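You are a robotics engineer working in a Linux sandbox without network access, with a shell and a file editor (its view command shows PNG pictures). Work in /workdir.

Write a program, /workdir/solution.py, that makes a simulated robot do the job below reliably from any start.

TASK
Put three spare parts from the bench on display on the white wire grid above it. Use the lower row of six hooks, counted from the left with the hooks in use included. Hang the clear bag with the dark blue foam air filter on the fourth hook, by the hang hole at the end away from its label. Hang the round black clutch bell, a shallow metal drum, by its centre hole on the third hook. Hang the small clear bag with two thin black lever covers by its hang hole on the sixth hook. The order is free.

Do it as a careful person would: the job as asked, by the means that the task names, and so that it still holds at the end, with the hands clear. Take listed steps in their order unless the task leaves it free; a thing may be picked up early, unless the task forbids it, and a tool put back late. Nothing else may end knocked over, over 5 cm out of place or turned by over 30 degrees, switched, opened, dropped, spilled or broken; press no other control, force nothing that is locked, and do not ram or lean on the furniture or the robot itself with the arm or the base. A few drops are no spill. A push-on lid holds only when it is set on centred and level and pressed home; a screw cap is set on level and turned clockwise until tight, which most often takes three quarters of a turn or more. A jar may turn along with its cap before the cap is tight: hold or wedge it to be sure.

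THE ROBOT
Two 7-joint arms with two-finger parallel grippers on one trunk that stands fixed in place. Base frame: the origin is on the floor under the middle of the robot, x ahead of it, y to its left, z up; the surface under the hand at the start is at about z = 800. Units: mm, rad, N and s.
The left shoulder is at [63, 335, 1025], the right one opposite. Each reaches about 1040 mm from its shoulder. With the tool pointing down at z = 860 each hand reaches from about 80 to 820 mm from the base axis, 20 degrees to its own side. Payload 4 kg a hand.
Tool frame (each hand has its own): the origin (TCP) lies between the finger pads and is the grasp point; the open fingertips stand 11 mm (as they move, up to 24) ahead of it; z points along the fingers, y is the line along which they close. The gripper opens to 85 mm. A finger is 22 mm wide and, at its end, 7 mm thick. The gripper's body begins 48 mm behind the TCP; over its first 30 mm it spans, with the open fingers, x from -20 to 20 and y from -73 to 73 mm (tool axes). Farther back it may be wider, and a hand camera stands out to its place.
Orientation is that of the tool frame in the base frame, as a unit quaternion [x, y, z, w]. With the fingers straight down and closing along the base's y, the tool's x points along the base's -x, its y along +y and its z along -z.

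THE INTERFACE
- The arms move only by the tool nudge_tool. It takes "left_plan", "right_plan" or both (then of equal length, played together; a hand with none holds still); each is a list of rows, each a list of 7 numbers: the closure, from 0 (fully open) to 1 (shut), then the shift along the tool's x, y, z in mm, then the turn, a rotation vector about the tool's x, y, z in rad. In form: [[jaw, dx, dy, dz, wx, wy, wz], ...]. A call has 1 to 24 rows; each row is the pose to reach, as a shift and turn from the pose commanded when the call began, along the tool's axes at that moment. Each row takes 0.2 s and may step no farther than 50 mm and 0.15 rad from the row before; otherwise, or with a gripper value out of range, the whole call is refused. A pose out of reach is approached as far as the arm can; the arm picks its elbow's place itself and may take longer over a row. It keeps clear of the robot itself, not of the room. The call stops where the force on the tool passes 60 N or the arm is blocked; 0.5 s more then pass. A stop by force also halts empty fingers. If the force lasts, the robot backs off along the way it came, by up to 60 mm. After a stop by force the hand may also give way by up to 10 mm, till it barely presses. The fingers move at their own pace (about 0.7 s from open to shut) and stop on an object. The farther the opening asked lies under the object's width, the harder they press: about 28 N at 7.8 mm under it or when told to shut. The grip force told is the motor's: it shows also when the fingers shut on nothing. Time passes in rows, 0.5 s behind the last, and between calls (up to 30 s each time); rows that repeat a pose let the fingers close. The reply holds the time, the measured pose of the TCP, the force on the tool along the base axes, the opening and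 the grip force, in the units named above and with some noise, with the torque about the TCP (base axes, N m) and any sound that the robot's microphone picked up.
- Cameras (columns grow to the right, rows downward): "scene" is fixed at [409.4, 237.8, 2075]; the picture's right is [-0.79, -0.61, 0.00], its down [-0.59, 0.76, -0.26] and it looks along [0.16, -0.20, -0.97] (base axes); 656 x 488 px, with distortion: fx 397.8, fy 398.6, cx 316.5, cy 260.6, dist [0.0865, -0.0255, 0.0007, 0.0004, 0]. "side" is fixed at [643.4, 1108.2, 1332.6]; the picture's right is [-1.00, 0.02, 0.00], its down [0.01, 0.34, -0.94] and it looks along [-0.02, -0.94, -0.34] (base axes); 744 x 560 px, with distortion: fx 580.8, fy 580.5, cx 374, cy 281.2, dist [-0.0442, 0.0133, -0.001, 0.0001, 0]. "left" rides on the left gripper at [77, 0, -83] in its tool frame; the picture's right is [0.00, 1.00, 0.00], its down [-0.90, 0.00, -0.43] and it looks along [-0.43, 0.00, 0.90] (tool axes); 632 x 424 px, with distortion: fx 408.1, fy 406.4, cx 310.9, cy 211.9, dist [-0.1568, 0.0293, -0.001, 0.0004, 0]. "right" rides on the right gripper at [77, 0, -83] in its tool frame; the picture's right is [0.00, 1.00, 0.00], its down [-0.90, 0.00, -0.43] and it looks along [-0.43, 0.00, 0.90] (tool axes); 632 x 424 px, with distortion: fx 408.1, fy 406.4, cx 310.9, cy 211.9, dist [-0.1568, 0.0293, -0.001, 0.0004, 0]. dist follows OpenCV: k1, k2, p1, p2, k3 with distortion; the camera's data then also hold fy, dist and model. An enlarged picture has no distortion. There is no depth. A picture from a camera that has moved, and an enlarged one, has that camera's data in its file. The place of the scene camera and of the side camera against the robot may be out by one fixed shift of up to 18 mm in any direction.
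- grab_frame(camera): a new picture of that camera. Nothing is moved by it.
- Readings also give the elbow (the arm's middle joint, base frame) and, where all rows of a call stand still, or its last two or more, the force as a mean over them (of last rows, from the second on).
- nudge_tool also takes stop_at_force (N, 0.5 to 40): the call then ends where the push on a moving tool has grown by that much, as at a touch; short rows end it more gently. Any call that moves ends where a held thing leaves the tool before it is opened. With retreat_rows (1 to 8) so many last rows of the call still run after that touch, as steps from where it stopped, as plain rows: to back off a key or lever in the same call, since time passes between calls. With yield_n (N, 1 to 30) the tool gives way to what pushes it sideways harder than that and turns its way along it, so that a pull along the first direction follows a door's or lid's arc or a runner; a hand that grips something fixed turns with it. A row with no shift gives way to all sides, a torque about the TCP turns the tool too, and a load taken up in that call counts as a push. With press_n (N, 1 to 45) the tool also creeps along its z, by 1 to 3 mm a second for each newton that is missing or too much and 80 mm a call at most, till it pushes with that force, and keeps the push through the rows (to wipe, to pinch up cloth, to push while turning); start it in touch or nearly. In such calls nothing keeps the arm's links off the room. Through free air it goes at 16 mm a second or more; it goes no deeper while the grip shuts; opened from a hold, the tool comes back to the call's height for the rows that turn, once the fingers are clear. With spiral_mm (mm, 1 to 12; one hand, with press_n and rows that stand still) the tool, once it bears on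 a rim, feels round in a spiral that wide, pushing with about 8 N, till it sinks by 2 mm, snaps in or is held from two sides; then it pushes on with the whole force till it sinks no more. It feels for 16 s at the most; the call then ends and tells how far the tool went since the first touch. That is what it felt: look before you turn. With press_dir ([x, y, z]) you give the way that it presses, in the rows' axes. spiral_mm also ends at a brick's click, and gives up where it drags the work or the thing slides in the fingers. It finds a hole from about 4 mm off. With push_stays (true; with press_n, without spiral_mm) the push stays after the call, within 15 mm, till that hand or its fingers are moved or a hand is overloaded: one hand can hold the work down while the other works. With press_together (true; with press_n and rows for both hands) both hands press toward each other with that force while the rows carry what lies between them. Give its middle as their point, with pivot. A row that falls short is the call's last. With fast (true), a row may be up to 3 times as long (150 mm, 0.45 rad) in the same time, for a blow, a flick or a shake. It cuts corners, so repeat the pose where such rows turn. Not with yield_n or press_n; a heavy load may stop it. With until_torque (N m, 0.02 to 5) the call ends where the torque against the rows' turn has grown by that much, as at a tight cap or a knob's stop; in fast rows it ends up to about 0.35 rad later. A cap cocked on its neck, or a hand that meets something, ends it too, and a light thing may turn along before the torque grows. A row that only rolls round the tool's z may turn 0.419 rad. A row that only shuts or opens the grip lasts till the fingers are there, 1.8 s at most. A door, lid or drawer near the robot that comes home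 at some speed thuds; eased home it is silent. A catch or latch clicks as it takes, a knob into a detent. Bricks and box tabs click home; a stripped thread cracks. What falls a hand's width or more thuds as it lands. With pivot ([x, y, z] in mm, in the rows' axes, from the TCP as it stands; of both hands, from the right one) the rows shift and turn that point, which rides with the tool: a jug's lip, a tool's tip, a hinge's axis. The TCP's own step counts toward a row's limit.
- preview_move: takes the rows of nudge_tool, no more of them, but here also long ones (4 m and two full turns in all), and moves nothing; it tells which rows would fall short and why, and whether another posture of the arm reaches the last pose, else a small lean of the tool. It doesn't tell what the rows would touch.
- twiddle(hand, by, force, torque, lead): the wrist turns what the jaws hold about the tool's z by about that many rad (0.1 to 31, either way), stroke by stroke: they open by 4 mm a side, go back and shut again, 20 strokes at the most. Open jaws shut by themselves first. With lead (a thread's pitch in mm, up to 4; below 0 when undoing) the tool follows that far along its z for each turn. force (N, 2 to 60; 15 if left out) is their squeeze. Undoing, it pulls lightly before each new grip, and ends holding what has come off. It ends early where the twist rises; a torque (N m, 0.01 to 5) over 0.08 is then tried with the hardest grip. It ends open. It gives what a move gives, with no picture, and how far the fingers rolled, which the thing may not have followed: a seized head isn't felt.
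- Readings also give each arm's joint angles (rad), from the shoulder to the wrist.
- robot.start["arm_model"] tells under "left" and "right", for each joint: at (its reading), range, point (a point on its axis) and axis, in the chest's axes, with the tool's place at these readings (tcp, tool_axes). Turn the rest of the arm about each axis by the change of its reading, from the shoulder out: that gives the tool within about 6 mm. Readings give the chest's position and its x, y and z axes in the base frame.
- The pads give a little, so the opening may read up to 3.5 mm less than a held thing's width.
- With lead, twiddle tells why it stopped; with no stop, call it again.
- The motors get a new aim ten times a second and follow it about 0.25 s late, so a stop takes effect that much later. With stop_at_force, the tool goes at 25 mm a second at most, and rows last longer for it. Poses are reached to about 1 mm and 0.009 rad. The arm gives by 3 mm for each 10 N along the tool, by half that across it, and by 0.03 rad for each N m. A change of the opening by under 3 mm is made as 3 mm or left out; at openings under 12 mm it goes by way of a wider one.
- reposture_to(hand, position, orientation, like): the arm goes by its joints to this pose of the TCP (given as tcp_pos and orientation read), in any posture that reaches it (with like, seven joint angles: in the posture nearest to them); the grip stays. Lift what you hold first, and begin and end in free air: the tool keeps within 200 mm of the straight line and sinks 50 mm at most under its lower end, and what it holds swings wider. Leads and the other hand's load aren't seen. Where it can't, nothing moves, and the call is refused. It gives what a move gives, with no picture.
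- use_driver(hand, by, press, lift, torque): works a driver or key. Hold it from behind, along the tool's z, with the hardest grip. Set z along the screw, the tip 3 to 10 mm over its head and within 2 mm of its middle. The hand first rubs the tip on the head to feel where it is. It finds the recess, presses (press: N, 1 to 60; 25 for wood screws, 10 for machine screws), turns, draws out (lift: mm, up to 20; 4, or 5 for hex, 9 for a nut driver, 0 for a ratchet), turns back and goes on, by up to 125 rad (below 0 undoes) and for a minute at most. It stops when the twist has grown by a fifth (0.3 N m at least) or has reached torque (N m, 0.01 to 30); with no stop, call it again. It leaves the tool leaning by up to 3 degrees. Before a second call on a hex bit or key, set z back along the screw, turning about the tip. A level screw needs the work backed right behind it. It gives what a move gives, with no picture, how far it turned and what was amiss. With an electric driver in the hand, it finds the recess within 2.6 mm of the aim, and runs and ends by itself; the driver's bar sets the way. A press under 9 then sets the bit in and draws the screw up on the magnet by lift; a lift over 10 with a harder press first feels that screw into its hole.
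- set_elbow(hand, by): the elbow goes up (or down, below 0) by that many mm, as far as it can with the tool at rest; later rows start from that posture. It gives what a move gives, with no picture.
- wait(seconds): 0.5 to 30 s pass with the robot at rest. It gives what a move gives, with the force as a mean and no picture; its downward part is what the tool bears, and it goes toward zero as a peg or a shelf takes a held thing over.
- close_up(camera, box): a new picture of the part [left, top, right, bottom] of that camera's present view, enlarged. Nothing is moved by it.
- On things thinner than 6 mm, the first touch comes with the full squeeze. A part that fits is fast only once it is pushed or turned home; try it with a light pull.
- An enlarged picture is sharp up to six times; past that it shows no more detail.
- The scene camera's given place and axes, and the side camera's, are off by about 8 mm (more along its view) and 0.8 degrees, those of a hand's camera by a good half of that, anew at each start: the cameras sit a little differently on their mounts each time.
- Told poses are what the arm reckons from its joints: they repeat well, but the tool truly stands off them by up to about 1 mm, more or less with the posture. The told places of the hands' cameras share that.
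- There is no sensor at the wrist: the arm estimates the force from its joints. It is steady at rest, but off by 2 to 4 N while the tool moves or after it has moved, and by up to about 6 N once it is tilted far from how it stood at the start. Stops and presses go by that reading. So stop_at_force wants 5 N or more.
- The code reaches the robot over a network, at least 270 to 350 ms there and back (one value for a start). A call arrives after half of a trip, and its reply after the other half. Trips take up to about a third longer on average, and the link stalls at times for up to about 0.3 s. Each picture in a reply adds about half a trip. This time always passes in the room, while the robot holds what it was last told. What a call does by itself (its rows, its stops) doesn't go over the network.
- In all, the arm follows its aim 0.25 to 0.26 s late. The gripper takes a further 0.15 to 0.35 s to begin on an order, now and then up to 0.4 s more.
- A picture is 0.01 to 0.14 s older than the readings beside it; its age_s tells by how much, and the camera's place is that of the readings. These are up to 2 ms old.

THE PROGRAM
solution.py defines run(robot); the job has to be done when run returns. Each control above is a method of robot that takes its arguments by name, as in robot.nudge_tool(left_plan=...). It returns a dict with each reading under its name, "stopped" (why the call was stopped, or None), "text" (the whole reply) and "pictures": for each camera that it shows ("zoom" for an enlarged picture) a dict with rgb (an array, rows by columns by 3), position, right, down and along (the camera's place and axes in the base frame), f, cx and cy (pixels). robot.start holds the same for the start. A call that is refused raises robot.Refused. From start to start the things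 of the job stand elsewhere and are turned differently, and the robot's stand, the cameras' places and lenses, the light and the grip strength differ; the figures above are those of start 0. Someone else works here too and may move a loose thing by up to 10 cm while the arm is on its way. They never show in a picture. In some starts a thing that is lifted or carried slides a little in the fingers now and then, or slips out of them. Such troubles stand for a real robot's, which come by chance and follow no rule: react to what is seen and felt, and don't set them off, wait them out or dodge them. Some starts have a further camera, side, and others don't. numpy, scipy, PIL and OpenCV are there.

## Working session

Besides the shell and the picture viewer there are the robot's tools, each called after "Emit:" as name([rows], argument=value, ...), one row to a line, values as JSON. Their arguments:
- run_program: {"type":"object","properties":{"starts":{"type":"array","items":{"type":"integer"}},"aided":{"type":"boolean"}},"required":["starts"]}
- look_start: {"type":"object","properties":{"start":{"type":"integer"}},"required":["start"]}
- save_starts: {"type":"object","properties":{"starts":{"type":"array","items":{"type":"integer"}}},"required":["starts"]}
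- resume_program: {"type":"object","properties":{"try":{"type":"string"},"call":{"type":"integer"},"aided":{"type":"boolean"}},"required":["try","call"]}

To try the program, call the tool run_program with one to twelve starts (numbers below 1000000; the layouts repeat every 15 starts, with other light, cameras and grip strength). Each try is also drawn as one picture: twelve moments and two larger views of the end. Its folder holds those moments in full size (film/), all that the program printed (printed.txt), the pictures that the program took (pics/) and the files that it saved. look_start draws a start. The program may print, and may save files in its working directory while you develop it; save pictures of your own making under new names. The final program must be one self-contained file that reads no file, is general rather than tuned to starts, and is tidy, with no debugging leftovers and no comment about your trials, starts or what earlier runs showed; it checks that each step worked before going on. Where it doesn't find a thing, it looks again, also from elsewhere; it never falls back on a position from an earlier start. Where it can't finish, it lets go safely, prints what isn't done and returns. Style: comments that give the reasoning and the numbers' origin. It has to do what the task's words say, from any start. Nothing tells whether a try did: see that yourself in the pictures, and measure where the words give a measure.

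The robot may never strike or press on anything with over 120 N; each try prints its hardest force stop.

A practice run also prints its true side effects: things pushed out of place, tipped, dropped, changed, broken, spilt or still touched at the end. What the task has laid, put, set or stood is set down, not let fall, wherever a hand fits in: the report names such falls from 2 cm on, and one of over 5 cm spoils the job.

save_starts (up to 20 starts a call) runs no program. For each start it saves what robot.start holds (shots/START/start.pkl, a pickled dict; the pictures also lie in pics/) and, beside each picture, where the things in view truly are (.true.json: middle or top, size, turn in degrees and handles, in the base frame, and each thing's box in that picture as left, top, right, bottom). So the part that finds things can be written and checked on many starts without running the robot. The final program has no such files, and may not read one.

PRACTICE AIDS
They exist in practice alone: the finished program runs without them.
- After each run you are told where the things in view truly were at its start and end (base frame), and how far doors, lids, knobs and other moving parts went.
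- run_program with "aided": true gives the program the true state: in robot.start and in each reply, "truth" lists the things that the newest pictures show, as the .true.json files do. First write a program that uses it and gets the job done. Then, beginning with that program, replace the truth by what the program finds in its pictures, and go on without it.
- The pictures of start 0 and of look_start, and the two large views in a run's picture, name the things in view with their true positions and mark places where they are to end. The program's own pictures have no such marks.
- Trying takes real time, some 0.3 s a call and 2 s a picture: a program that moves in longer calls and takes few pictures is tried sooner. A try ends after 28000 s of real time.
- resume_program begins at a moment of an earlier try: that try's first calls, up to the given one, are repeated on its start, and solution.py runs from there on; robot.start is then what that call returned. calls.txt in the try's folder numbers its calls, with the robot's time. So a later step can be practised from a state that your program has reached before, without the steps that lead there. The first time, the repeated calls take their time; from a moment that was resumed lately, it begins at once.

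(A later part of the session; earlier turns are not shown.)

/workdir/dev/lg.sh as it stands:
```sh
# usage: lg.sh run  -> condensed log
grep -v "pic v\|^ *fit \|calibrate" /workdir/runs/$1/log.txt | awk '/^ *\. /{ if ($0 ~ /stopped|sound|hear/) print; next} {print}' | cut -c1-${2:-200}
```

Emit:
run_program(starts=[105,106,107,108,109,110,111,112,113,114,115,116], aided=false)

```text
start 105: the program ran to its end; ended at 890 s after 570 calls; force stops 0; side effects: stock tray was pushed out of place; picture: runs/015_start105/film.png
truly, at the start (base frame, mm): air filter pack middle [546.0, 310.0, 808.0], turned -90.0 degrees; fourth lower bench hook top [980.0, 75.0, 1130.0], turned -90.0 degrees; clutch bell middle [331.0, 458.0, 812.0], turned 50.0 degrees; third lower bench hook top [980.0, 225.0, 1130.0], turned -90.0 degrees; lever cover pack middle [322.0, -79.0, 808.0], turned -111.0 degrees; sixth lower bench hook top [980.0, -225.0, 1130.0], turned -90.0 degrees
truly, at the end (base frame, mm): air filter pack middle [964.0, 75.0, 1027.0], turned -90.0 degrees; fourth lower bench hook top [980.0, 75.0, 1130.0], turned -90.0 degrees; clutch bell middle [777.0, 321.0, 812.0], turned 154.0 degrees; third lower bench hook top [980.0, 225.0, 1130.0], turned -90.0 degrees; lever cover pack middle [965.0, -225.0, 1065.0], turned -90.0 degrees; sixth lower bench hook top [980.0, -225.0, 1130.0], turned -90.0 degrees; front brake pad pack middle [557.0, 457.0, 805.0], turned -87.0 degrees; bearing pack middle [549.0, 609.0, 806.0], turned -93.0 degrees; indicator bulb middle [650.0, -476.0, 832.0], turned -180.0 degrees; indicator bulb middle [650.0, -511.0, 832.0], turned -180.0 degrees; blackened bulb middle [650.0, -546.0, 832.0],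 turned -180.0 degrees; bulb rack middle [650.0, -530.0, 812.0], turned 180.0 degrees; stock slip pad middle [525.0, 780.0, 804.0], turned -87.0 degrees
truly, parts that move: degreaser spray bottle trigger turns from 0 (shut) to 20 (open) degrees: -0 at the start, -0 to -0 on the way, -0 at the end; tester power switch turns from -12 (shut) to 12 (open) degrees: -12 at the start, -12 to -12 on the way, -12 at the end; test button slides from 0 (shut) to 4 (open) mm: -0 at the start, -0 to -0 on the way, -0 at the end
the bag with the air filter: seen hanging on hook 4
the clutch bell: it was not in the fingers
the clutch bell: it was not in the fingers
the clutch bell: the fingers did not get down beside it
the clutch bell: the fingers did not get down beside it
the clutch bell: the fingers did not get down beside it
the clutch bell: the fingers did not get down beside it
the clutch bell: the fingers did not get down beside it
the clutch bell: the fingers did not get down beside it
the clutch bell: the fingers did not get down beside it
the clutch bell: the fingers did not get down beside it
the clutch bell: the fingers did not get down beside it
the clutch bell: the fingers did not get down beside it
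the clutch bell: the fingers did not get down beside it
the clutch bell: the fingers did not get down beside it
the clutch bell: the fingers did not get down beside it
the clutch bell: it kept getting away
the bag of lever covers: seen hanging on hook 6
the clutch bell: the fingers did not get down beside it
the clutch bell: the fingers did not get down beside it
the clutch bell: the fingers did not get down beside it
the clutch bell: the fingers did not get down beside it
the clutch bell: the fingers did not get down beside it
the clutch bell: the fingers did not get down beside it
the clutch bell: the fingers did not get down beside it
the clutch bell: the fingers did not get down beside it
the clutch bell: the fingers did not get down beside it
the clutch bell: the fingers did not get down beside it
the clutch bell: the fingers did not get down beside it
the clutch bell: the fingers did not get down beside it
the clutch bell: the fingers did not get down beside it
the clutch bell: the fingers did not get down beside it
the clutch bell: the fingers did not get down beside it
the clutch bell: it kept getting away
NOT DONE: the clutch bell is not on hook 3

start 106: the program ran to its end; ended at 335 s after 155 calls; force stops 0; side effects: none; picture: runs/015_start106/film.png
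truly, at the start (base frame, mm): air filter pack middle [498.0, 310.0, 808.0], turned -90.0 degrees; fourth lower bench hook top [980.0, 75.0, 1130.0], turned -90.0 degrees; clutch bell middle [315.0, 276.0, 812.0], turned -17.0 degrees; third lower bench hook top [980.0, 225.0, 1130.0], turned -90.0 degrees; lever cover pack middle [426.0, 18.0, 808.0], turned -96.0 degrees; sixth lower bench hook top [980.0, -225.0, 1130.0], turned -90.0 degrees
truly, at the end (base frame, mm): air filter pack middle [963.0, 75.0, 1027.0], turned -90.0 degrees; fourth lower bench hook top [980.0, 75.0, 1130.0], turned -90.0 degrees; clutch bell middle [962.0, 225.0, 1123.0], turned -89.0 degrees; third lower bench hook top [980.0, 225.0, 1130.0], turned -90.0 degrees; lever cover pack middle [965.0, -225.0, 1065.0], turned -90.0 degrees; sixth lower bench hook top [980.0, -225.0, 1130.0], turned -90.0 degrees; front brake pad pack middle [509.0, 457.0, 805.0], turned -87.0 degrees; indicator bulb middle [650.0, -476.0, 832.0], turned -180.0 degrees; indicator bulb middle [650.0, -511.0, 832.0], turned -180.0 degrees; blackened bulb middle [650.0, -546.0, 832.0], turned -180.0 degrees; bulb rack middle [650.0, -530.0, 812.0], turned 180.0 degrees
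truly, parts that move: degreaser spray bottle trigger turns from 0 (shut) to 20 (open) degrees: -0 at the start, -0 to -0 on the way, -0 at the end; tester power switch turns from -12 (shut) to 12 (open) degrees: -12 at the start, -12 to -12 on the way, -12 at the end; test button slides from 0 (shut) to 4 (open) mm: -0 at the start, -0 to -0 on the way, -0 at the end
the bag with the air filter: seen hanging on hook 4
the clutch bell: seen hanging on hook 3
the bag of lever covers: seen hanging on hook 6

start 107: the program ran to its end; ended at 372 s after 186 calls; force stops 0; side effects: none; picture: runs/015_start107/film.png
truly, at the start (base frame, mm): air filter pack middle [625.0, 360.0, 808.0], turned -90.0 degrees; fourth lower bench hook top [1030.0, 125.0, 1130.0], turned -90.0 degrees; clutch bell middle [401.0, 407.0, 812.0], turned -115.0 degrees; third lower bench hook top [1030.0, 275.0, 1130.0], turned -90.0 degrees; lever cover pack middle [371.0, 181.0, 808.0], turned -10.0 degrees; sixth lower bench hook top [1030.0, -175.0, 1130.0], turned -90.0 degrees
truly, at the end (base frame, mm): air filter pack middle [1015.0, 125.0, 1027.0], turned -89.0 degrees; fourth lower bench hook top [1030.0, 125.0, 1130.0], turned -90.0 degrees; clutch bell middle [1010.0, 275.0, 1123.0], turned -90.0 degrees; third lower bench hook top [1030.0, 275.0, 1130.0], turned -90.0 degrees; lever cover pack middle [1015.0, -175.0, 1065.0], turned -90.0 degrees; sixth lower bench hook top [1030.0, -175.0, 1130.0], turned -90.0 degrees; front brake pad pack middle [636.0, 506.0, 805.0], turned -87.0 degrees; blackened bulb middle [700.0, -497.0, 832.0], turned 180.0 degrees; indicator bulb middle [700.0, -462.0, 832.0], turned 180.0 degrees; indicator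 bulb middle [700.0, -427.0, 832.0], turned 180.0 degrees; bearing pack middle [628.0, 659.0, 806.0], turned -93.0 degrees; bulb rack middle [700.0, -480.0, 812.0], turned 180.0 degrees
truly, parts that move: degreaser spray bottle trigger turns from 0 (shut) to 20 (open) degrees: -0 at the start, -0 to -0 on the way, -0 at the end; tester power switch turns from -12 (shut) to 12 (open) degrees: -12 at the start, -12 to -12 on the way, -12 at the end; test button slides from 0 (shut) to 4 (open) mm: -0 at the start, -0 to -0 on the way, -0 at the end
the bag with the air filter: it no longer lay under the hand
the bag with the air filter: it was not in the fingers
the bag with the air filter: seen hanging on hook 4
the clutch bell: seen hanging on hook 3
the bag of lever covers: seen hanging on hook 6

start 108: the program ran to its end; ended at 384 s after 168 calls; force stops 0; side effects: none; picture: runs/015_start108/film.png
truly, at the start (base frame, mm): air filter pack middle [624.0, 269.0, 808.0], turned 93.0 degrees; fourth lower bench hook top [980.0, 25.0, 1130.0], turned -90.0 degrees; clutch bell middle [305.0, 363.0, 812.0], turned 163.0 degrees; third lower bench hook top [980.0, 175.0, 1130.0], turned -90.0 degrees; lever cover pack middle [383.0, 54.0, 808.0], turned -81.0 degrees; sixth lower bench hook top [980.0, -275.0, 1130.0], turned -90.0 degrees
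truly, at the end (base frame, mm): air filter pack middle [964.0, 25.0, 1027.0], turned -90.0 degrees; fourth lower bench hook top [980.0, 25.0, 1130.0], turned -90.0 degrees; clutch bell middle [961.0, 175.0, 1123.0], turned 90.0 degrees; third lower bench hook top [980.0, 175.0, 1130.0], turned -90.0 degrees; lever cover pack middle [965.0, -275.0, 1065.0], turned -90.0 degrees; sixth lower bench hook top [980.0, -275.0, 1130.0], turned -90.0 degrees; bearing pack middle [578.0, 559.0, 806.0], turned -93.0 degrees; front brake pad pack middle [586.0, 406.0, 805.0], turned -87.0 degrees; indicator bulb middle [650.0, -526.0, 832.0], turned 180.0 degrees; indicator bulb middle [650.0, -561.0, 832.0], turned 180.0 degrees; blackened bulb middle [650.0, -596.0, 832.0], turned 180.0 degrees; bulb rack middle [650.0, -580.0, 812.0], turned 180.0 degrees; stock slip pad middle [554.0, 730.0, 804.0], turned -87.0 degrees
truly, parts that move: sundries drawer slides from 0 (shut) to 330 (open) mm: 0 at the start, 0 to 0 on the way, 0 at the end; degreaser spray bottle trigger turns from 0 (shut) to 20 (open) degrees: -0 at the start, -0 to -0 on the way, -0 at the end; tester power switch turns from -12 (shut) to 12 (open) degrees: -12 at the start, -12 to -12 on the way, -12 at the end; test button slides from 0 (shut) to 4 (open) mm: -0 at the start, -0 to -0 on the way, -0 at the end
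the bag with the air filter: it no longer lay under the hand
the bag with the air filter: seen hanging on hook 4
the clutch bell: seen hanging on hook 3
the bag of lever covers: seen hanging on hook 6

start 109: the program ran to its end; ended at 430 s after 203 calls; force stops 0; side effects: none; picture: runs/015_start109/film.png
truly, at the start (base frame, mm): air filter pack middle [517.0, 310.0, 808.0], turned -90.0 degrees; fourth lower bench hook top [980.0, 75.0, 1130.0], turned -90.0 degrees; clutch bell middle [293.0, 363.0, 812.0], turned 15.0 degrees; third lower bench hook top [980.0, 225.0, 1130.0], turned -90.0 degrees; lever cover pack middle [383.0, -108.0, 808.0], turned -11.0 degrees; sixth lower bench hook top [980.0, -225.0, 1130.0], turned -90.0 degrees
truly, at the end (base frame, mm): air filter pack middle [966.0, 75.0, 1027.0], turned -90.0 degrees; fourth lower bench hook top [980.0, 75.0, 1130.0], turned -90.0 degrees; clutch bell middle [960.0, 225.0, 1123.0], turned 90.0 degrees; third lower bench hook top [980.0, 225.0, 1130.0], turned -90.0 degrees; lever cover pack middle [966.0, -225.0, 1065.0], turned -90.0 degrees; sixth lower bench hook top [980.0, -225.0, 1130.0], turned -90.0 degrees; front brake pad pack middle [528.0, 457.0, 805.0], turned -87.0 degrees; bearing pack middle [520.0, 609.0, 806.0], turned -93.0 degrees; indicator bulb middle [650.0, -476.0, 832.0], turned -180.0 degrees; indicator bulb middle [650.0, -511.0, 832.0], turned -180.0 degrees; blackened bulb middle [650.0, -546.0, 832.0], turned -180.0 degrees; bulb rack middle [650.0, -530.0, 812.0], turned 180.0 degrees; stock slip pad middle [496.0, 780.0, 804.0], turned -87.0 degrees
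truly, parts that move: degreaser spray bottle trigger turns from 0 (shut) to 20 (open) degrees: -0 at the start, -0 to -0 on the way, -0 at the end; tester power switch turns from -12 (shut) to 12 (open) degrees: -12 at the start, -12 to -12 on the way, -12 at the end; test button slides from 0 (shut) to 4 (open) mm: -0 at the start, -0 to -0 on the way, -0 at the end
the bag with the air filter: it was not seen clearly in the hand
the bag with the air filter: seen hanging on hook 4
the clutch bell: seen hanging on hook 3
the bag of lever covers: seen hanging on hook 6

start 110: the program ran to its end; ended at 335 s after 156 calls; force stops 0; side effects: none; picture: runs/015_start110/film.png
truly, at the start (base frame, mm): air filter pack middle [621.0, 330.0, 808.0], turned -90.0 degrees; fourth lower bench hook top [980.0, 75.0, 1130.0], turned -90.0 degrees; clutch bell middle [429.0, 431.0, 812.0], turned 124.0 degrees; third lower bench hook top [980.0, 225.0, 1130.0], turned -90.0 degrees; lever cover pack middle [400.0, -109.0, 808.0], turned -14.0 degrees; sixth lower bench hook top [980.0, -225.0, 1130.0], turned -90.0 degrees
truly, at the end (base frame, mm): air filter pack middle [966.0, 75.0, 1027.0], turned -90.0 degrees; fourth lower bench hook top [980.0, 75.0, 1130.0], turned -90.0 degrees; clutch bell middle [960.0, 225.0, 1123.0], turned 89.0 degrees; third lower bench hook top [980.0, 225.0, 1130.0], turned -90.0 degrees; lever cover pack middle [962.0, -225.0, 1065.0], turned -90.0 degrees; sixth lower bench hook top [980.0, -225.0, 1130.0], turned -90.0 degrees; indicator bulb middle [650.0, -476.0, 832.0], turned 180.0 degrees; indicator bulb middle [650.0, -511.0, 832.0], turned 180.0 degrees; blackened bulb middle [650.0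, -546.0, 832.0], turned 180.0 degrees; front brake pad pack middle [632.0, 476.0, 805.0], turned -87.0 degrees; bulb rack middle [650.0, -530.0, 812.0], turned 180.0 degrees; bearing pack middle [624.0, 629.0, 806.0], turned -93.0 degrees
truly, parts that move: degreaser spray bottle trigger turns from 0 (shut) to 20 (open) degrees: -0 at the start, -0 to -0 on the way, -0 at the end; tester power switch turns from -12 (shut) to 12 (open) degrees: -12 at the start, -12 to -12 on the way, -12 at the end; test button slides from 0 (shut) to 4 (open) mm: -0 at the start, -0 to -0 on the way, -0 at the end; plugs drawer slides from 0 (shut) to 330 (open) mm: 0 at the start, 0 to 0 on the way, 0 at the end; sundries drawer slides from 0 (shut) to 330 (open) mm: 0 at the start, 0 to 0 on the way, 0 at the end
the bag with the air filter: seen hanging on hook 4
the clutch bell: seen hanging on hook 3
the bag of lever covers: seen hanging on hook 6

start 111: the program ran to its end; ended at 350 s after 156 calls; force stops 0; side effects: none; picture: runs/015_start111/film.png
truly, at the start (base frame, mm): air filter pack middle [623.0, 260.0, 808.0], turned -90.0 degrees; fourth lower bench hook top [1030.0, 25.0, 1130.0], turned -90.0 degrees; clutch bell middle [486.0, 42.0, 812.0], turned -166.0 degrees; third lower bench hook top [1030.0, 175.0, 1130.0], turned -90.0 degrees; lever cover pack middle [421.0, -134.0, 808.0], turned 86.0 degrees; sixth lower bench hook top [1030.0, -275.0, 1130.0], turned -90.0 degrees
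truly, at the end (base frame, mm): air filter pack middle [1014.0, 25.0, 1027.0], turned -90.0 degrees; fourth lower bench hook top [1030.0, 25.0, 1130.0], turned -90.0 degrees; clutch bell middle [1012.0, 175.0, 1123.0], turned -90.0 degrees; third lower bench hook top [1030.0, 175.0, 1130.0], turned -90.0 degrees; lever cover pack middle [1014.0, -275.0, 1065.0], turned -90.0 degrees; sixth lower bench hook top [1030.0, -275.0, 1130.0], turned -90.0 degrees; bearing pack middle [626.0, 559.0, 806.0], turned -93.0 degrees; front brake pad pack middle [634.0, 406.0, 805.0], turned -87.0 degrees; indicator bulb middle [700.0, -527.0, 832.0], turned 180.0 degrees; bulb rack middle [700.0, -580.0, 812.0], turned 180.0 degrees; stock slip pad middle [602.0, 730.0, 804.0], turned -87.0 degrees; brakes drawer middle [493.0, 581.0, 679.0], slid to 0.0 (shut 0.0, open 330.0)
truly, parts that move: sundries drawer slides from 0 (shut) to 330 (open) mm: 0 at the start, 0 to 0 on the way, 0 at the end; brakes drawer slides from 0 (shut) to 330 (open) mm: 0 at the start, 0 to 0 on the way, 0 at the end; degreaser spray bottle trigger turns from 0 (shut) to 20 (open) degrees: -0 at the start, -0 to -0 on the way, -0 at the end; tester power switch turns from -12 (shut) to 12 (open) degrees: -12 at the start, -12 to -12 on the way, -12 at the end; plugs drawer slides from 0 (shut) to 330 (open) mm: 0 at the start, 0 to 0 on the way, 0 at the end; test button slides from 0 (shut) to 4 (open) mm: -0 at the start, -0 to -0 on the way, -0 at the end
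the bag with the air filter: seen hanging on hook 4
the clutch bell: seen hanging on hook 3
the bag of lever covers: seen hanging on hook 6

start 112: the program ran to its end; ended at 367 s after 177 calls; force stops 0; side effects: none; picture: runs/015_start112/film.png
truly, at the start (base frame, mm): air filter pack middle [532.0, 310.0, 808.0], turned -90.0 degrees; fourth lower bench hook top [980.0, 75.0, 1130.0], turned -90.0 degrees; clutch bell middle [340.0, 463.0, 812.0], turned 45.0 degrees; third lower bench hook top [980.0, 225.0, 1130.0], turned -90.0 degrees; lever cover pack middle [350.0, -64.0, 808.0], turned -52.0 degrees; sixth lower bench hook top [980.0, -225.0, 1130.0], turned -90.0 degrees
truly, at the end (base frame, mm): air filter pack middle [964.0, 75.0, 1027.0], turned -90.0 degrees; fourth lower bench hook top [980.0, 75.0, 1130.0], turned -90.0 degrees; clutch bell middle [960.0, 225.0, 1123.0], turned 90.0 degrees; third lower bench hook top [980.0, 225.0, 1130.0], turned -90.0 degrees; lever cover pack middle [964.0, -225.0, 1065.0], turned -90.0 degrees; sixth lower bench hook top [980.0, -225.0, 1130.0], turned -90.0 degrees; front brake pad pack middle [543.0, 457.0, 805.0], turned -87.0 degrees; bearing pack middle [535.0, 609.0, 806.0], turned -93.0 degrees; indicator bulb middle [650.0, -476.0, 832.0], turned 180.0 degrees; indicator bulb middle [650.0, -511.0, 832.0], turned 180.0 degrees; blackened bulb middle [650.0, -546.0, 832.0], turned 180.0 degrees; bulb rack middle [650.0, -530.0, 812.0], turned 180.0 degrees; stock slip pad middle [511.0, 780.0, 804.0], turned -87.0 degrees
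truly, parts that move: degreaser spray bottle trigger turns from 0 (shut) to 20 (open) degrees: -0 at the start, -0 to -0 on the way, -0 at the end; tester power switch turns from -12 (shut) to 12 (open) degrees: -12 at the start, -12 to -12 on the way, -12 at the end; test button slides from 0 (shut) to 4 (open) mm: -0 at the start, -0 to -0 on the way, -0 at the end
the bag with the air filter: seen hanging on hook 4
the clutch bell: it was not in the fingers
the clutch bell: seen hanging on hook 3
the bag of lever covers: seen hanging on hook 6

start 113: the program ran to its end; ended at 350 s after 157 calls; force stops 0; side effects: none; picture: runs/015_start113/film.png
truly, at the start (base frame, mm): air filter pack middle [520.0, 360.0, 808.0], turned -90.0 degrees; fourth lower bench hook top [980.0, 125.0, 1130.0], turned -90.0 degrees; clutch bell middle [312.0, 379.0, 812.0], turned 71.0 degrees; third lower bench hook top [980.0, 275.0, 1130.0], turned -90.0 degrees; lever cover pack middle [430.0, 44.0, 808.0], turned 169.0 degrees; sixth lower bench hook top [980.0, -175.0, 1130.0], turned -90.0 degrees
truly, at the end (base frame, mm): air filter pack middle [964.0, 125.0, 1027.0], turned -90.0 degrees; fourth lower bench hook top [980.0, 125.0, 1130.0], turned -90.0 degrees; clutch bell middle [961.0, 275.0, 1123.0], turned 90.0 degrees; third lower bench hook top [980.0, 275.0, 1130.0], turned -90.0 degrees; lever cover pack middle [965.0, -175.0, 1065.0], turned -90.0 degrees; sixth lower bench hook top [980.0, -175.0, 1130.0], turned -90.0 degrees; front brake pad pack middle [531.0, 506.0, 805.0], turned -87.0 degrees; bearing pack middle [523.0, 659.0, 806.0], turned -93.0 degrees; blackened bulb middle [650.0, -496.0, 832.0], turned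 180.0 degrees; indicator bulb middle [650.0, -461.0, 832.0], turned 180.0 degrees; indicator bulb middle [650.0, -426.0, 832.0], turned 180.0 degrees; bulb rack middle [650.0, -480.0, 812.0], turned 180.0 degrees; 743 drive belt pack middle [561.0, 211.0, 811.0], turned -83.0 degrees
truly, parts that move: degreaser spray bottle trigger turns from 0 (shut) to 20 (open) degrees: -0 at the start, -0 to -0 on the way, -0 at the end; tester power switch turns from -12 (shut) to 12 (open) degrees: -12 at the start, -12 to -12 on the way, -12 at the end; test button slides from 0 (shut) to 4 (open) mm: -0 at the start, -0 to -0 on the way, -0 at the end
the bag with the air filter: seen hanging on hook 4
the clutch bell: seen hanging on hook 3
the bag of lever covers: seen hanging on hook 6

start 114: the program ran to its end; ended at 339 s after 153 calls; force stops 0; side effects: none; picture: runs/015_start114/film.png
truly, at the start (base frame, mm): air filter pack middle [526.0, 260.0, 808.0], turned -90.0 degrees; fourth lower bench hook top [980.0, 25.0, 1130.0], turned -90.0 degrees; clutch bell middle [380.0, 32.0, 812.0], turned 164.0 degrees; third lower bench hook top [980.0, 175.0, 1130.0], turned -90.0 degrees; lever cover pack middle [316.0, -174.0, 808.0], turned 169.0 degrees; sixth lower bench hook top [980.0, -275.0, 1130.0], turned -90.0 degrees; 743 drive belt pack middle [567.0, 111.0, 811.0], turned -83.0 degrees
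truly, at the end (base frame, mm): air filter pack middle [966.0, 25.0, 1027.0], turned -90.0 degrees; fourth lower bench hook top [980.0, 25.0, 1130.0], turned -90.0 degrees; clutch bell middle [963.0, 175.0, 1123.0], turned 91.0 degrees; third lower bench hook top [980.0, 175.0, 1130.0], turned -90.0 degrees; lever cover pack middle [965.0, -275.0, 1065.0], turned -87.0 degrees; sixth lower bench hook top [980.0, -275.0, 1130.0], turned -90.0 degrees; bearing pack middle [529.0, 559.0, 806.0], turned -93.0 degrees; front brake pad pack middle [537.0, 406.0, 805.0], turned -87.0 degrees; indicator bulb middle [650.0, -526.0, 832.0], turned 180.0 degrees; indicator bulb middle [650.0, -561.0, 832.0], turned 180.0 degrees; blackened bulb middle [650.0, -596.0, 832.0], turned 180.0 degrees; stock slip pad middle [505.0, 730.0, 804.0], turned -87.0 degrees; bulb rack middle [650.0, -580.0, 812.0], turned 180.0 degrees; sundries drawer middle [443.0, -382.0, 679.0], slid to 0.0 (shut 0.0, open 330.0)
truly, parts that move: sundries drawer slides from 0 (shut) to 330 (open) mm: 0 at the start, 0 to 0 on the way, 0 at the end; degreaser spray bottle trigger turns from 0 (shut) to 20 (open) degrees: -0 at the start, -0 to -0 on the way, -0 at the end; tester power switch turns from -12 (shut) to 12 (open) degrees: -12 at the start, -12 to -12 on the way, -12 at the end; plugs drawer slides from 0 (shut) to 330 (open) mm: 0 at the start, 0 to 0 on the way, 0 at the end; test button slides from 0 (shut) to 4 (open) mm: -0 at the start, -0 to -0 on the way, -0 at the end
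the bag with the air filter: seen hanging on hook 4
the clutch bell: seen hanging on hook 3
the bag of lever covers: seen hanging on hook 6

start 115: the program ran to its end; ended at 347 s after 157 calls; force stops 0; side effects: none; picture: runs/015_start115/film.png
truly, at the start (base frame, mm): air filter pack middle [521.0, 260.0, 808.0], turned -90.0 degrees; fourth lower bench hook top [980.0, 25.0, 1130.0], turned -90.0 degrees; clutch bell middle [329.0, 297.0, 812.0], turned -92.0 degrees; third lower bench hook top [980.0, 175.0, 1130.0], turned -90.0 degrees; lever cover pack middle [297.0, -284.0, 808.0], turned -13.0 degrees; sixth lower bench hook top [980.0, -275.0, 1130.0], turned -90.0 degrees; 743 drive belt pack middle [562.0, 111.0, 811.0], turned -83.0 degrees
truly, at the end (base frame, mm): air filter pack middle [965.0, 25.0, 1027.0], turned -90.0 degrees; fourth lower bench hook top [980.0, 25.0, 1130.0], turned -90.0 degrees; clutch bell middle [960.0, 174.0, 1123.0], turned -89.0 degrees; third lower bench hook top [980.0, 175.0, 1130.0], turned -90.0 degrees; lever cover pack middle [965.0, -275.0, 1065.0], turned -90.0 degrees; sixth lower bench hook top [980.0, -275.0, 1130.0], turned -90.0 degrees; bearing pack middle [524.0, 559.0, 806.0], turned -93.0 degrees; front brake pad pack middle [532.0, 406.0, 805.0], turned -87.0 degrees; indicator bulb middle [650.0, -526.0, 832.0], turned 180.0 degrees; indicator bulb middle [650.0, -561.0, 832.0], turned 180.0 degrees; blackened bulb middle [650.0, -596.0, 832.0], turned 180.0 degrees; stock slip pad middle [500.0, 730.0, 804.0], turned -87.0 degrees; bulb rack middle [650.0, -580.0, 812.0], turned 180.0 degrees; sundries drawer middle [443.0, -382.0, 679.0], slid to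 0.0 (shut 0.0, open 330.0); brakes drawer middle [443.0, 581.0, 679.0], slid to 0.0 (shut 0.0, open 330.0)
truly, parts that move: sundries drawer slides from 0 (shut) to 330 (open) mm: 0 at the start, 0 to 0 on the way, 0 at the end; brakes drawer slides from 0 (shut) to 330 (open) mm: 0 at the start, 0 to 0 on the way, 0 at the end; degreaser spray bottle trigger turns from 0 (shut) to 20 (open) degrees: -0 at the start, -0 to -0 on the way, -0 at the end; tester power switch turns from -12 (shut) to 12 (open) degrees: -12 at the start, -12 to -12 on the way, -12 at the end; plugs drawer slides from 0 (shut) to 330 (open) mm: 0 at the start, 0 to 0 on the way, 0 at the end; test button slides from 0 (shut) to 4 (open) mm: -0 at the start, -0 to -0 on the way, -0 at the end
the bag with the air filter: seen hanging on hook 4
the clutch bell: seen hanging on hook 3
the bag of lever covers: seen hanging on hook 6

start 116: the program ran to its end; ended at 363 s after 167 calls; force stops 0; side effects: none; picture: runs/015_start116/film.png
truly, at the start (base frame, mm): air filter pack middle [524.0, 310.0, 808.0], turned -90.0 degrees; fourth lower bench hook top [980.0, 75.0, 1130.0], turned -90.0 degrees; clutch bell middle [317.0, 320.0, 812.0], turned -47.0 degrees; third lower bench hook top [980.0, 225.0, 1130.0], turned -90.0 degrees; lever cover pack middle [353.0, 116.0, 808.0], turned -33.0 degrees; sixth lower bench hook top [980.0, -225.0, 1130.0], turned -90.0 degrees
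truly, at the end (base frame, mm): air filter pack middle [964.0, 75.0, 1027.0], turned -90.0 degrees; fourth lower bench hook top [980.0, 75.0, 1130.0], turned -90.0 degrees; clutch bell middle [962.0, 225.0, 1123.0], turned -90.0 degrees; third lower bench hook top [980.0, 225.0, 1130.0], turned -90.0 degrees; lever cover pack middle [965.0, -225.0, 1065.0], turned -90.0 degrees; sixth lower bench hook top [980.0, -225.0, 1130.0], turned -90.0 degrees; front brake pad pack middle [535.0, 456.0, 805.0], turned -87.0 degrees; bearing pack middle [527.0, 609.0, 806.0], turned -93.0 degrees; indicator bulb middle [650.0, -476.0, 832.0], turned 180.0 degrees; indicator bulb middle [650.0, -511.0, 832.0], turned 180.0 degrees; blackened bulb middle [650.0, -546.0, 832.0], turned 180.0 degrees; bulb rack middle [650.0, -530.0, 812.0], turned 180.0 degrees; stock slip pad middle [503.0, 780.0, 804.0], turned -87.0 degrees
truly, parts that move: degreaser spray bottle trigger turns from 0 (shut) to 20 (open) degrees: -0 at the start, -0 to -0 on the way, -0 at the end; tester power switch turns from -12 (shut) to 12 (open) degrees: -12 at the start, -12 to -12 on the way, -12 at the end; test button slides from 0 (shut) to 4 (open) mm: -0 at the start, -0 to -0 on the way, -0 at the end
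the bag with the air filter: it no longer lay under the hand
the bag with the air filter: seen hanging on hook 4
the clutch bell: seen hanging on hook 3
the bag of lever covers: seen hanging on hook 6
```

```bash
cd /workdir && sh dev/lg.sh 015_start105 230 | sed -n 18,75p; python3 dev/stats.py '015_*' | cut -c1-330
```

```text
  = wire_in_hole (2.19, 45.9)  cpu 0.0
 = hangs True  cpu 0.1
= display None  cpu 2.7
 = measure_hook [ 930.4  225.4 1127.5]  cpu 0.7
  = spot None  cpu 0.0
  = spot [331.2 457.7 814.1][ 0.3 -0.2 -0. ]  cpu 0.1
 = search [331.2 457.7 814.1][ 0.3 -0.2 -0. ]  cpu 0.2
  = spot [331.1 458.6 813.3][ 0.1 -0.3 -0. ]  cpu 0.1
 = hover_over [331.1 458.6 813.3][ 0.1 -0.3 -0. ]  cpu 0.1
  = still_there [331.2 458.2 812.2][ 0.1 -0.1 -0. ]  cpu 0.0
  . l t 207.6 [327.2 458.2 811. ] e [ 0.8  0.2 14. ] F [0.3, -0.6, 0.4] w 42.0 q -0.61 0.39 -0.19 2.29 0.16 0.47 0.28 stopped in row 4 (left hand): the force on the tool changed by as much as w 
  = still_there [331.1 458.  812. ][ 0.2 -0.2 -0. ]  cpu 0.0
  . l t 212.6 [328.  458.4 902.8] e [-0.5 -0.1 -3.2] F [0.9, -0.8, -0.6] w 0.0 q -0.67 0.20 -0.25 2.19 0.07 0.75 0.37 stopped in row 4 (left hand): the held thing left the tool; the commanded p 
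  EXC pick Trouble('it was not in the fingers')
 = let_go None  cpu 0.0
  = spot [330.  458.9 815. ][ 0.1 -0.4 -0. ]  cpu 0.1
 = search [330.  458.9 815. ][ 0.1 -0.4 -0. ]  cpu 0.1
  = spot [329.9 458.5 813.1][ 0.1 -0.3 -0. ]  cpu 0.1
 = hover_over [329.9 458.5 813.1][ 0.1 -0.3 -0. ]  cpu 0.1
  = still_there [329.5 458.4 812.1][ 0.1 -0.1 -0. ]  cpu 0.0
  . l t 231.0 [325.5 458.4 810.9] e [ 0.1 -0.3 14.3] F [1.5, -1.7, 1.4] w 41.6 q -0.61 0.39 -0.20 2.29 0.17 0.47 0.27 stopped in row 4 (left hand): the force on the tool changed by as much as w 
  = still_there [329.6 458.4 812.3][0.1 0.1 0. ]  cpu 0.0
 = pick [ 3.9  0.  15.6][180.   0.   0.]  cpu 0.1
  . l t 240.5 [ 750.8  225.4 1151.7] e [-164.1   89.3  -95.6] F [1.9, 0.7, 1.0] w 0.0 q 0.44 0.09 0.42 2.19 0.15 -0.07 -0.20 stopped in row 10 (left hand): the held thing left the tool; the commanded  ['heard: thud']
   EXC see_in_hand Trouble('it was not in the fingers')
  EXC hang Trouble('it was not in the fingers')
 = let_go None  cpu 0.0
  = spot None  cpu 0.1
  = spot None  cpu 0.1
  = spot None  cpu 0.0
  = spot None  cpu 0.0
  = spot None  cpu 0.0
  = spot None  cpu 0.0
  = spot None  cpu 0.0
  = spot [776.1 320.  820.8][ 1.1 -2.2  3. ]  cpu 0.3
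 = search [776.1 320.  820.8][ 1.1 -2.2  3. ]  cpu 0.7
  = spot [776.3 320.5 817.4][-0.1 -1.2  4.5]  cpu 0.2
 = hover_over [776.3 320.5 817.4][-0.1 -1.2  4.5]  cpu 0.2
  = still_there [778.  320.4 814.2][0.2 1.7 4.5]  cpu 0.1
  . l t 286.2 [774.1 320.1 813. ] e [ 0.5  0.1 33.3] F [0.0, 0.5, -0.6] w 42.0 q 0.03 1.26 0.16 0.31 -0.15 1.58 0.02 stopped in row 3 (left hand): the force on the tool changed by as much as w 
  EXC pick Trouble('the fingers did not get down beside it')
 = let_go None  cpu 0.0
  = spot [776.5 321.6 822.4][-0.5 -2.2  4.5]  cpu 0.2
 = search [776.5 321.6 822.4][-0.5 -2.2  4.5]  cpu 0.2
  = spot [776.7 321.4 817.6][-0.1 -1.3 -0. ]  cpu 0.3
 = hover_over [776.7 321.4 817.6][-0.1 -1.3 -0. ]  cpu 0.3
  = still_there [778.  321.2 814.5][-0.2  0.5 -0. ]  cpu 0.1
  . l t 302.8 [774.  321.2 813.3] e [ 0.1 -0.2 33. ] F [1.2, -1.9, 1.1] w 41.6 q 0.03 1.25 0.16 0.31 -0.15 1.58 0.02 stopped in row 2 (left hand): the force on the tool changed by as much as w 
  EXC pick Trouble('the fingers did not get down beside it')
 = let_go None  cpu 0.0
  = spot [776.7 321.1 821.4][-0.6 -1.7  3. ]  cpu 0.3
 = search [776.7 321.1 821.4][-0.6 -1.7  3. ]  cpu 0.3
  = spot [776.4 321.  817.4][-0.1 -1.4  1.5]  cpu 0.3
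 = hover_over [776.4 321.  817.4][-0.1 -1.4  1.5]  cpu 0.3
  = still_there [778.1 320.7 813.9][-0.1  0.9  1.5]  cpu 0.1
  . l t 319.1 [774.1 320.6 812.7] e [ 0.1 -0.1 33.4] F [0.7, -2.1, -0.1] w 41.6 q 0.03 1.26 0.15 0.31 -0.15 1.58 0.02 stopped in row 2 (left hand): the force on the tool changed by as much as w 
  EXC pick Trouble('the fingers did not get down beside it')
 = let_go None  cpu 0.0
start105 F h0.9 s0.84 q0.6 F4 [-30.8 14.2] 0.3/12  | B h0.98 s0.73 q0.07 F4  DROP[328. 458. 900.] DROP[ 587. 315. 1056.] | C h0.86 s0.84 q0.05 F5 [-2.7 25. ] 0.3/11  | B h0.91 s0.73 q0.03 F4  
start106 F h0.84 s0.82 q0.03 F4 [-27.6 14. ] 0.7/11  | B h0.8 s0.82 q0.42 F4 [ 3.7 15.7] 2.3/22  | C h0.82 s0.75 q0.83 F4 [-0.4 23.9] 1.2/12 
start107 F h0.91 s0.76 q0.36 F5 [-28.6 14.8] 0.3/12 moved DROP[657. 424. 885.] | B h0.93 s0.72 q0.14 F5 [ 4. 16.5] 1.2/19  | C h0.91 s0.81 q0.07 F7 [-4.5 24.2] 0.9/12 
start108 F h0.88 s0.74 q0.58 F5 [-27.2 14.1] 0.8/11 moved | B h0.91 s0.72 q0.41 F5 [ 3.9 16.6] 1.9/21  | C h0.9 s0.66 q0.58 F5 [ 0.1 23.6] 0.6/12 
start109 F h0.84,0.87 s0.82 q0.04 F6 [-28.2 13.8] 0.9/13  | B h0.93 s0.74 q0.22 F7 [ 3.6 15.7] 1.0/20  | C h0.83 s0.84 q0.48 F4 [ 0. 23.8] 0.4/13 
start110 F h0.95 s0.69 q0.59 F4 [-28.6 13.9] 0.4/12  | B h0.9 s0.6 q0.18 F4 [ 3.7 15.8] 2.0/20  | C h0.91 s0.85 q0.41 F6 [-0.7 23.6] 1.9/11 
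start111 F h0.95 s0.71 q0.58 F5 [-28.4 13.7] 0.8/11  | B h0.94 s0.54 q0.61 F5 [ 3.2 15.2] 2.0/21  | C h0.87 s0.92 q0.62 F3 [ 0.4 23.8] 0.9/10 
start112 F h0.95 s0.85 q0.56 F4 [-28.9 16. ] 0.5/12  | B h0.94 s0.79 q0.05 F6 [ 2.5 16.1] 1.1/20 DROP[ 587. 316. 1055.] | C h0.89 s0.81 q0.24 F6 [-0.7 23.6][-5. 24.3] 0.5/11 
start113 F h0.91 s0.74 q0.05 F6 [-27.5 14. ] 1.9/11  | B h0.96 s0.86 q0.23 F7 [ 4.2 15.4] 1.8/20  | C h0.8 s0.91 q0.78 F4 [ 0.2 23.7] 0.8/12 
start114 F h0.96 s0.82 q0.57 F3 [-28.1 13.7] 0.3/12  | B h0.8 s0.59 q0.6 F5 [ 3.7 15.6] 1.4/21  | C h0.81 s0.85 q0.48 F5 [-8.7 28.1] 0.4/11 
start115 F h0.89 s0.77 q0.56 F5 [-28.3 13.9][-32.8 14.3] 0.7/12  | B h0.94 s0.8 q0.43 F6 [ 3.5 15.6] 2.4/19  | C h0.92 s0.82 q0.28 F5 [-0.5 23.7] 2.5/13 
start116 F h0.8 s0.68 q0.59 F6 [-28.6 13.7] 0.5/12 moved | B h0.9 s0.77 q0.42 F6 [ 3.9 15.7] 3.8/20  | C h0.85 s0.85 q0.82 F7 [-0.8 23.6] 1.1/12 
```

View /workdir/runs/015_start105/film.png

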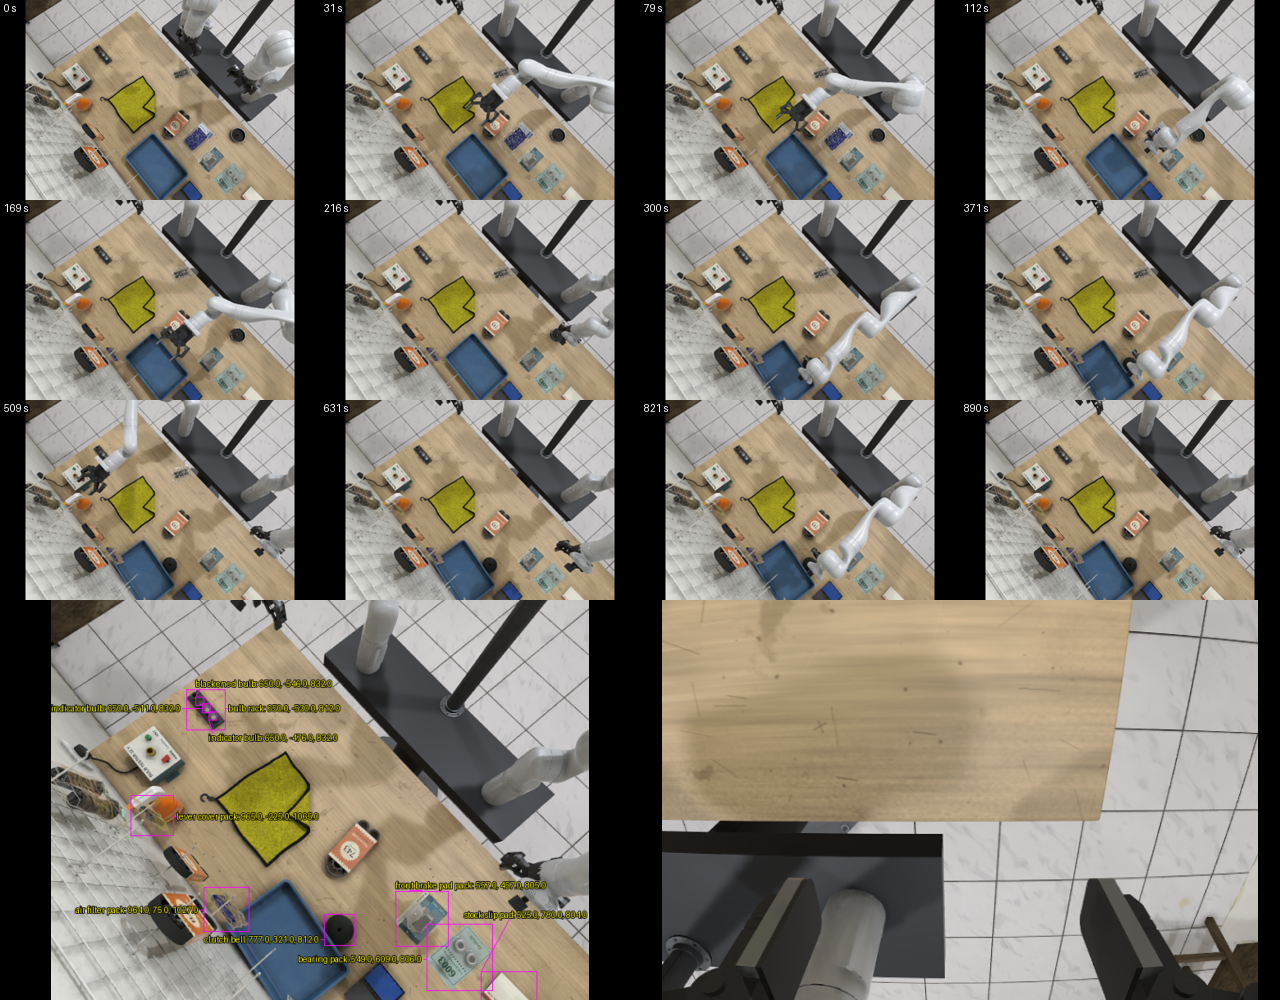

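```bash
cd /workdir && for s in 105 112; do grep -n -B8 -A14 "row 10 (left hand): the held" runs/015_start$s/log.txt | grep -v "fit " | cut -c1-220; echo; done; grep -n "" runs/015_start105/calls.txt | sed -n 100,112p | cut -c1-250; ls runs/015_start105/film
```

```text
183-  . l t 231.0 [325.5 458.4 810.9] e [ 0.1 -0.3 14.3] F [1.5, -1.7, 1.4] w 41.6 q -0.61 0.39 -0.20 2.29 0.17 0.47 0.27 stopped in row 4 (left hand): the force on the tool changed by as much as w 
184-   pic v045_Bell_still_there
186-  = still_there [329.6 458.4 812.3][0.1 0.1 0. ]  cpu 0.0
187-  . l t 232.6 [325.6 458.1 828. ] e [-0.2  0.5  0.1] F [0.4, -0.5, -1.0] w 41.6 q -0.62 0.38 -0.21 2.29 0.17 0.49 0.28  
188-  . l t 234.7 [325.6 458.1 828. ] e [0.1 0.5 0.1] F [1.0, -0.3, -0.8] w 21.3 q -0.62 0.38 -0.21 2.29 0.17 0.49 0.28  
189-  . l t 236.3 [325.6 458.1 903. ] e [-0.3  0.3  0.1] F [-0.3, -0.8, -3.4] w 21.3 q -0.68 0.20 -0.26 2.18 0.07 0.77 0.37  
190- = pick [ 3.9  0.  15.6][180.   0.   0.]  cpu 0.1
191:  . l t 240.5 [ 750.8  225.4 1151.7] e [-164.1   89.3  -95.6] F [1.9, 0.7, 1.0] w 0.0 q 0.44 0.09 0.42 2.19 0.15 -0.07 -0.20 stopped in row 10 (left hand): the held thing left the tool; the commanded  ['heard: thud']
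192-   pic v046_Bell_see_in_hand
193-   EXC see_in_hand Trouble('it was not in the fingers')
194-  EXC hang Trouble('it was not in the fingers')
195-  . l t 242.3 [ 586.7  314.7 1056.1] e [-0.2 -0.1  0.3] F [2.3, -0.6, 0.8] w 0.0 q 0.44 0.09 0.42 2.19 0.15 -0.07 -0.20  
196-  . l t 244.1 [ 586.7  314.7 1056.1] e [-0.2 -0.1  0.2] F [2.2, -0.5, 0.6] w 42.0 q 0.44 0.09 0.42 2.19 0.15 -0.07 -0.20  
197-  . l t 245.9 [ 586.7  314.7 1056.1] e [-0.2 -0.1  0.2] F [2.4, -0.5, 0.8] w 85.1 q 0.44 0.09 0.42 2.19 0.15 -0.07 -0.20  
198- = let_go None  cpu 0.0
199-  . l t 251.0 [ 586.7  314.7 1130. ] e [0.2 0.4 0. ] F [0.5, 1.4, -0.5] w 85.1 q 0.12 0.32 0.13 1.24 -0.04 1.32 0.01  
200-   pic v047_Bell_spot
202-  = spot None  cpu 0.1
203-  . l t 253.0 [ 600.  280. 1130.] e [ 0.2 -0.5  0.2] F [1.1, 0.1, -0.2] w 85.1 q 0.27 0.36 0.27 1.19 -0.09 1.35 -0.03  
204-   pic v048_Bell_spot

151-  . l t 206.8 [336.4 462.6 811. ] e [ 0.3 -0.3 13.8] F [0.3, -1.1, 3.6] w 42.4 q -0.61 0.41 -0.21 2.26 0.17 0.49 0.27 stopped in row 5 (left hand): the force on the tool changed by as much as w 
152-   pic v039_Bell_still_there
154-  = still_there [340.2 462.8 812.2][-0.3  0.  -0. ]  cpu 0.0
155-  . l t 208.3 [336.7 462.3 827.6] e [ 0.  -0.1  0.2] F [0.0, -0.6, 1.3] w 42.4 q -0.62 0.40 -0.21 2.25 0.17 0.50 0.27  
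156-  . l t 210.2 [336.7 462.3 827.6] e [ 0.3 -0.1  0.3] F [0.4, -0.7, 1.4] w 21.1 q -0.61 0.40 -0.21 2.25 0.17 0.50 0.27  
157-  . l t 211.9 [336.7 462.3 902.6] e [-0.6 -0.3  0.7] F [-0.6, 0.0, -2.9] w 21.1 q -0.67 0.22 -0.26 2.15 0.08 0.78 0.36  
158- = pick [ 3.3  0.  15.6][180.   0.   0.]  cpu 0.1
159:  . l t 215.7 [ 750.8  224.1 1151.7] e [-164.    92.3  -97.1] F [0.9, 1.7, -1.2] w 0.0 q 0.30 0.09 0.28 2.18 0.09 -0.05 -0.12 stopped in row 10 (left hand): the held thing left the tool; the commanded  ['heard: thud'
160-   pic v040_Bell_see_in_hand
161-   EXC see_in_hand Trouble('it was not in the fingers')
162-  EXC hang Trouble('it was not in the fingers')
163-  . l t 217.5 [ 586.8  316.4 1054.6] e [0.  0.  0.1] F [1.0, 1.7, -1.4] w 0.0 q 0.31 0.09 0.30 2.18 0.09 -0.05 -0.12  
164-  . l t 219.8 [ 586.8  316.4 1054.6] e [0. 0. 0.] F [0.9, 1.6, -1.3] w 42.0 q 0.31 0.09 0.30 2.18 0.09 -0.05 -0.12  
165-  . l t 221.6 [ 586.8  316.4 1054.6] e [0. 0. 0.] F [1.1, 1.7, -1.2] w 85.3 q 0.31 0.09 0.30 2.18 0.09 -0.05 -0.12  
166- = let_go None  cpu 0.0
167-  . l t 226.6 [ 586.8  316.4 1130. ] e [ 0.5 -0.5  0.4] F [0.4, -0.3, 0.0] w 85.3 q 0.17 0.32 0.21 1.24 -0.07 1.33 0.03  
168-   pic v041_Bell_spot
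170-   pic v042_Bell_spot
172-  = spot [624.5 370.3 813.6][ 0.5 -0.2 -0. ]  cpu 0.1
173- = search [624.5 370.3 813.6][ 0.5 -0.2 -0. ]  cpu 0.1

100:100 221.0 s reposture_to
101:101 221.4 s grab_frame
102:102 222.0 s close_up
103:103 223.9 s reposture_to
104:104 224.2 s grab_frame
105:105 224.8 s close_up
106:106 227.2 s nudge_tool
107:107 227.5 s grab_frame
108:108 229.0 s nudge_tool
109:109 231.0 s nudge_tool
110:110 231.4 s grab_frame
111:111 232.6 s nudge_tool
112:112 234.7 s nudge_tool
00_0s.png
01_31s.png
02_79s.png
03_112s.png
04_169s.png
05_216s.png
06_300s.png
07_371s.png
08_509s.png
09_631s.png
10_821s.png
11_890s.png
```

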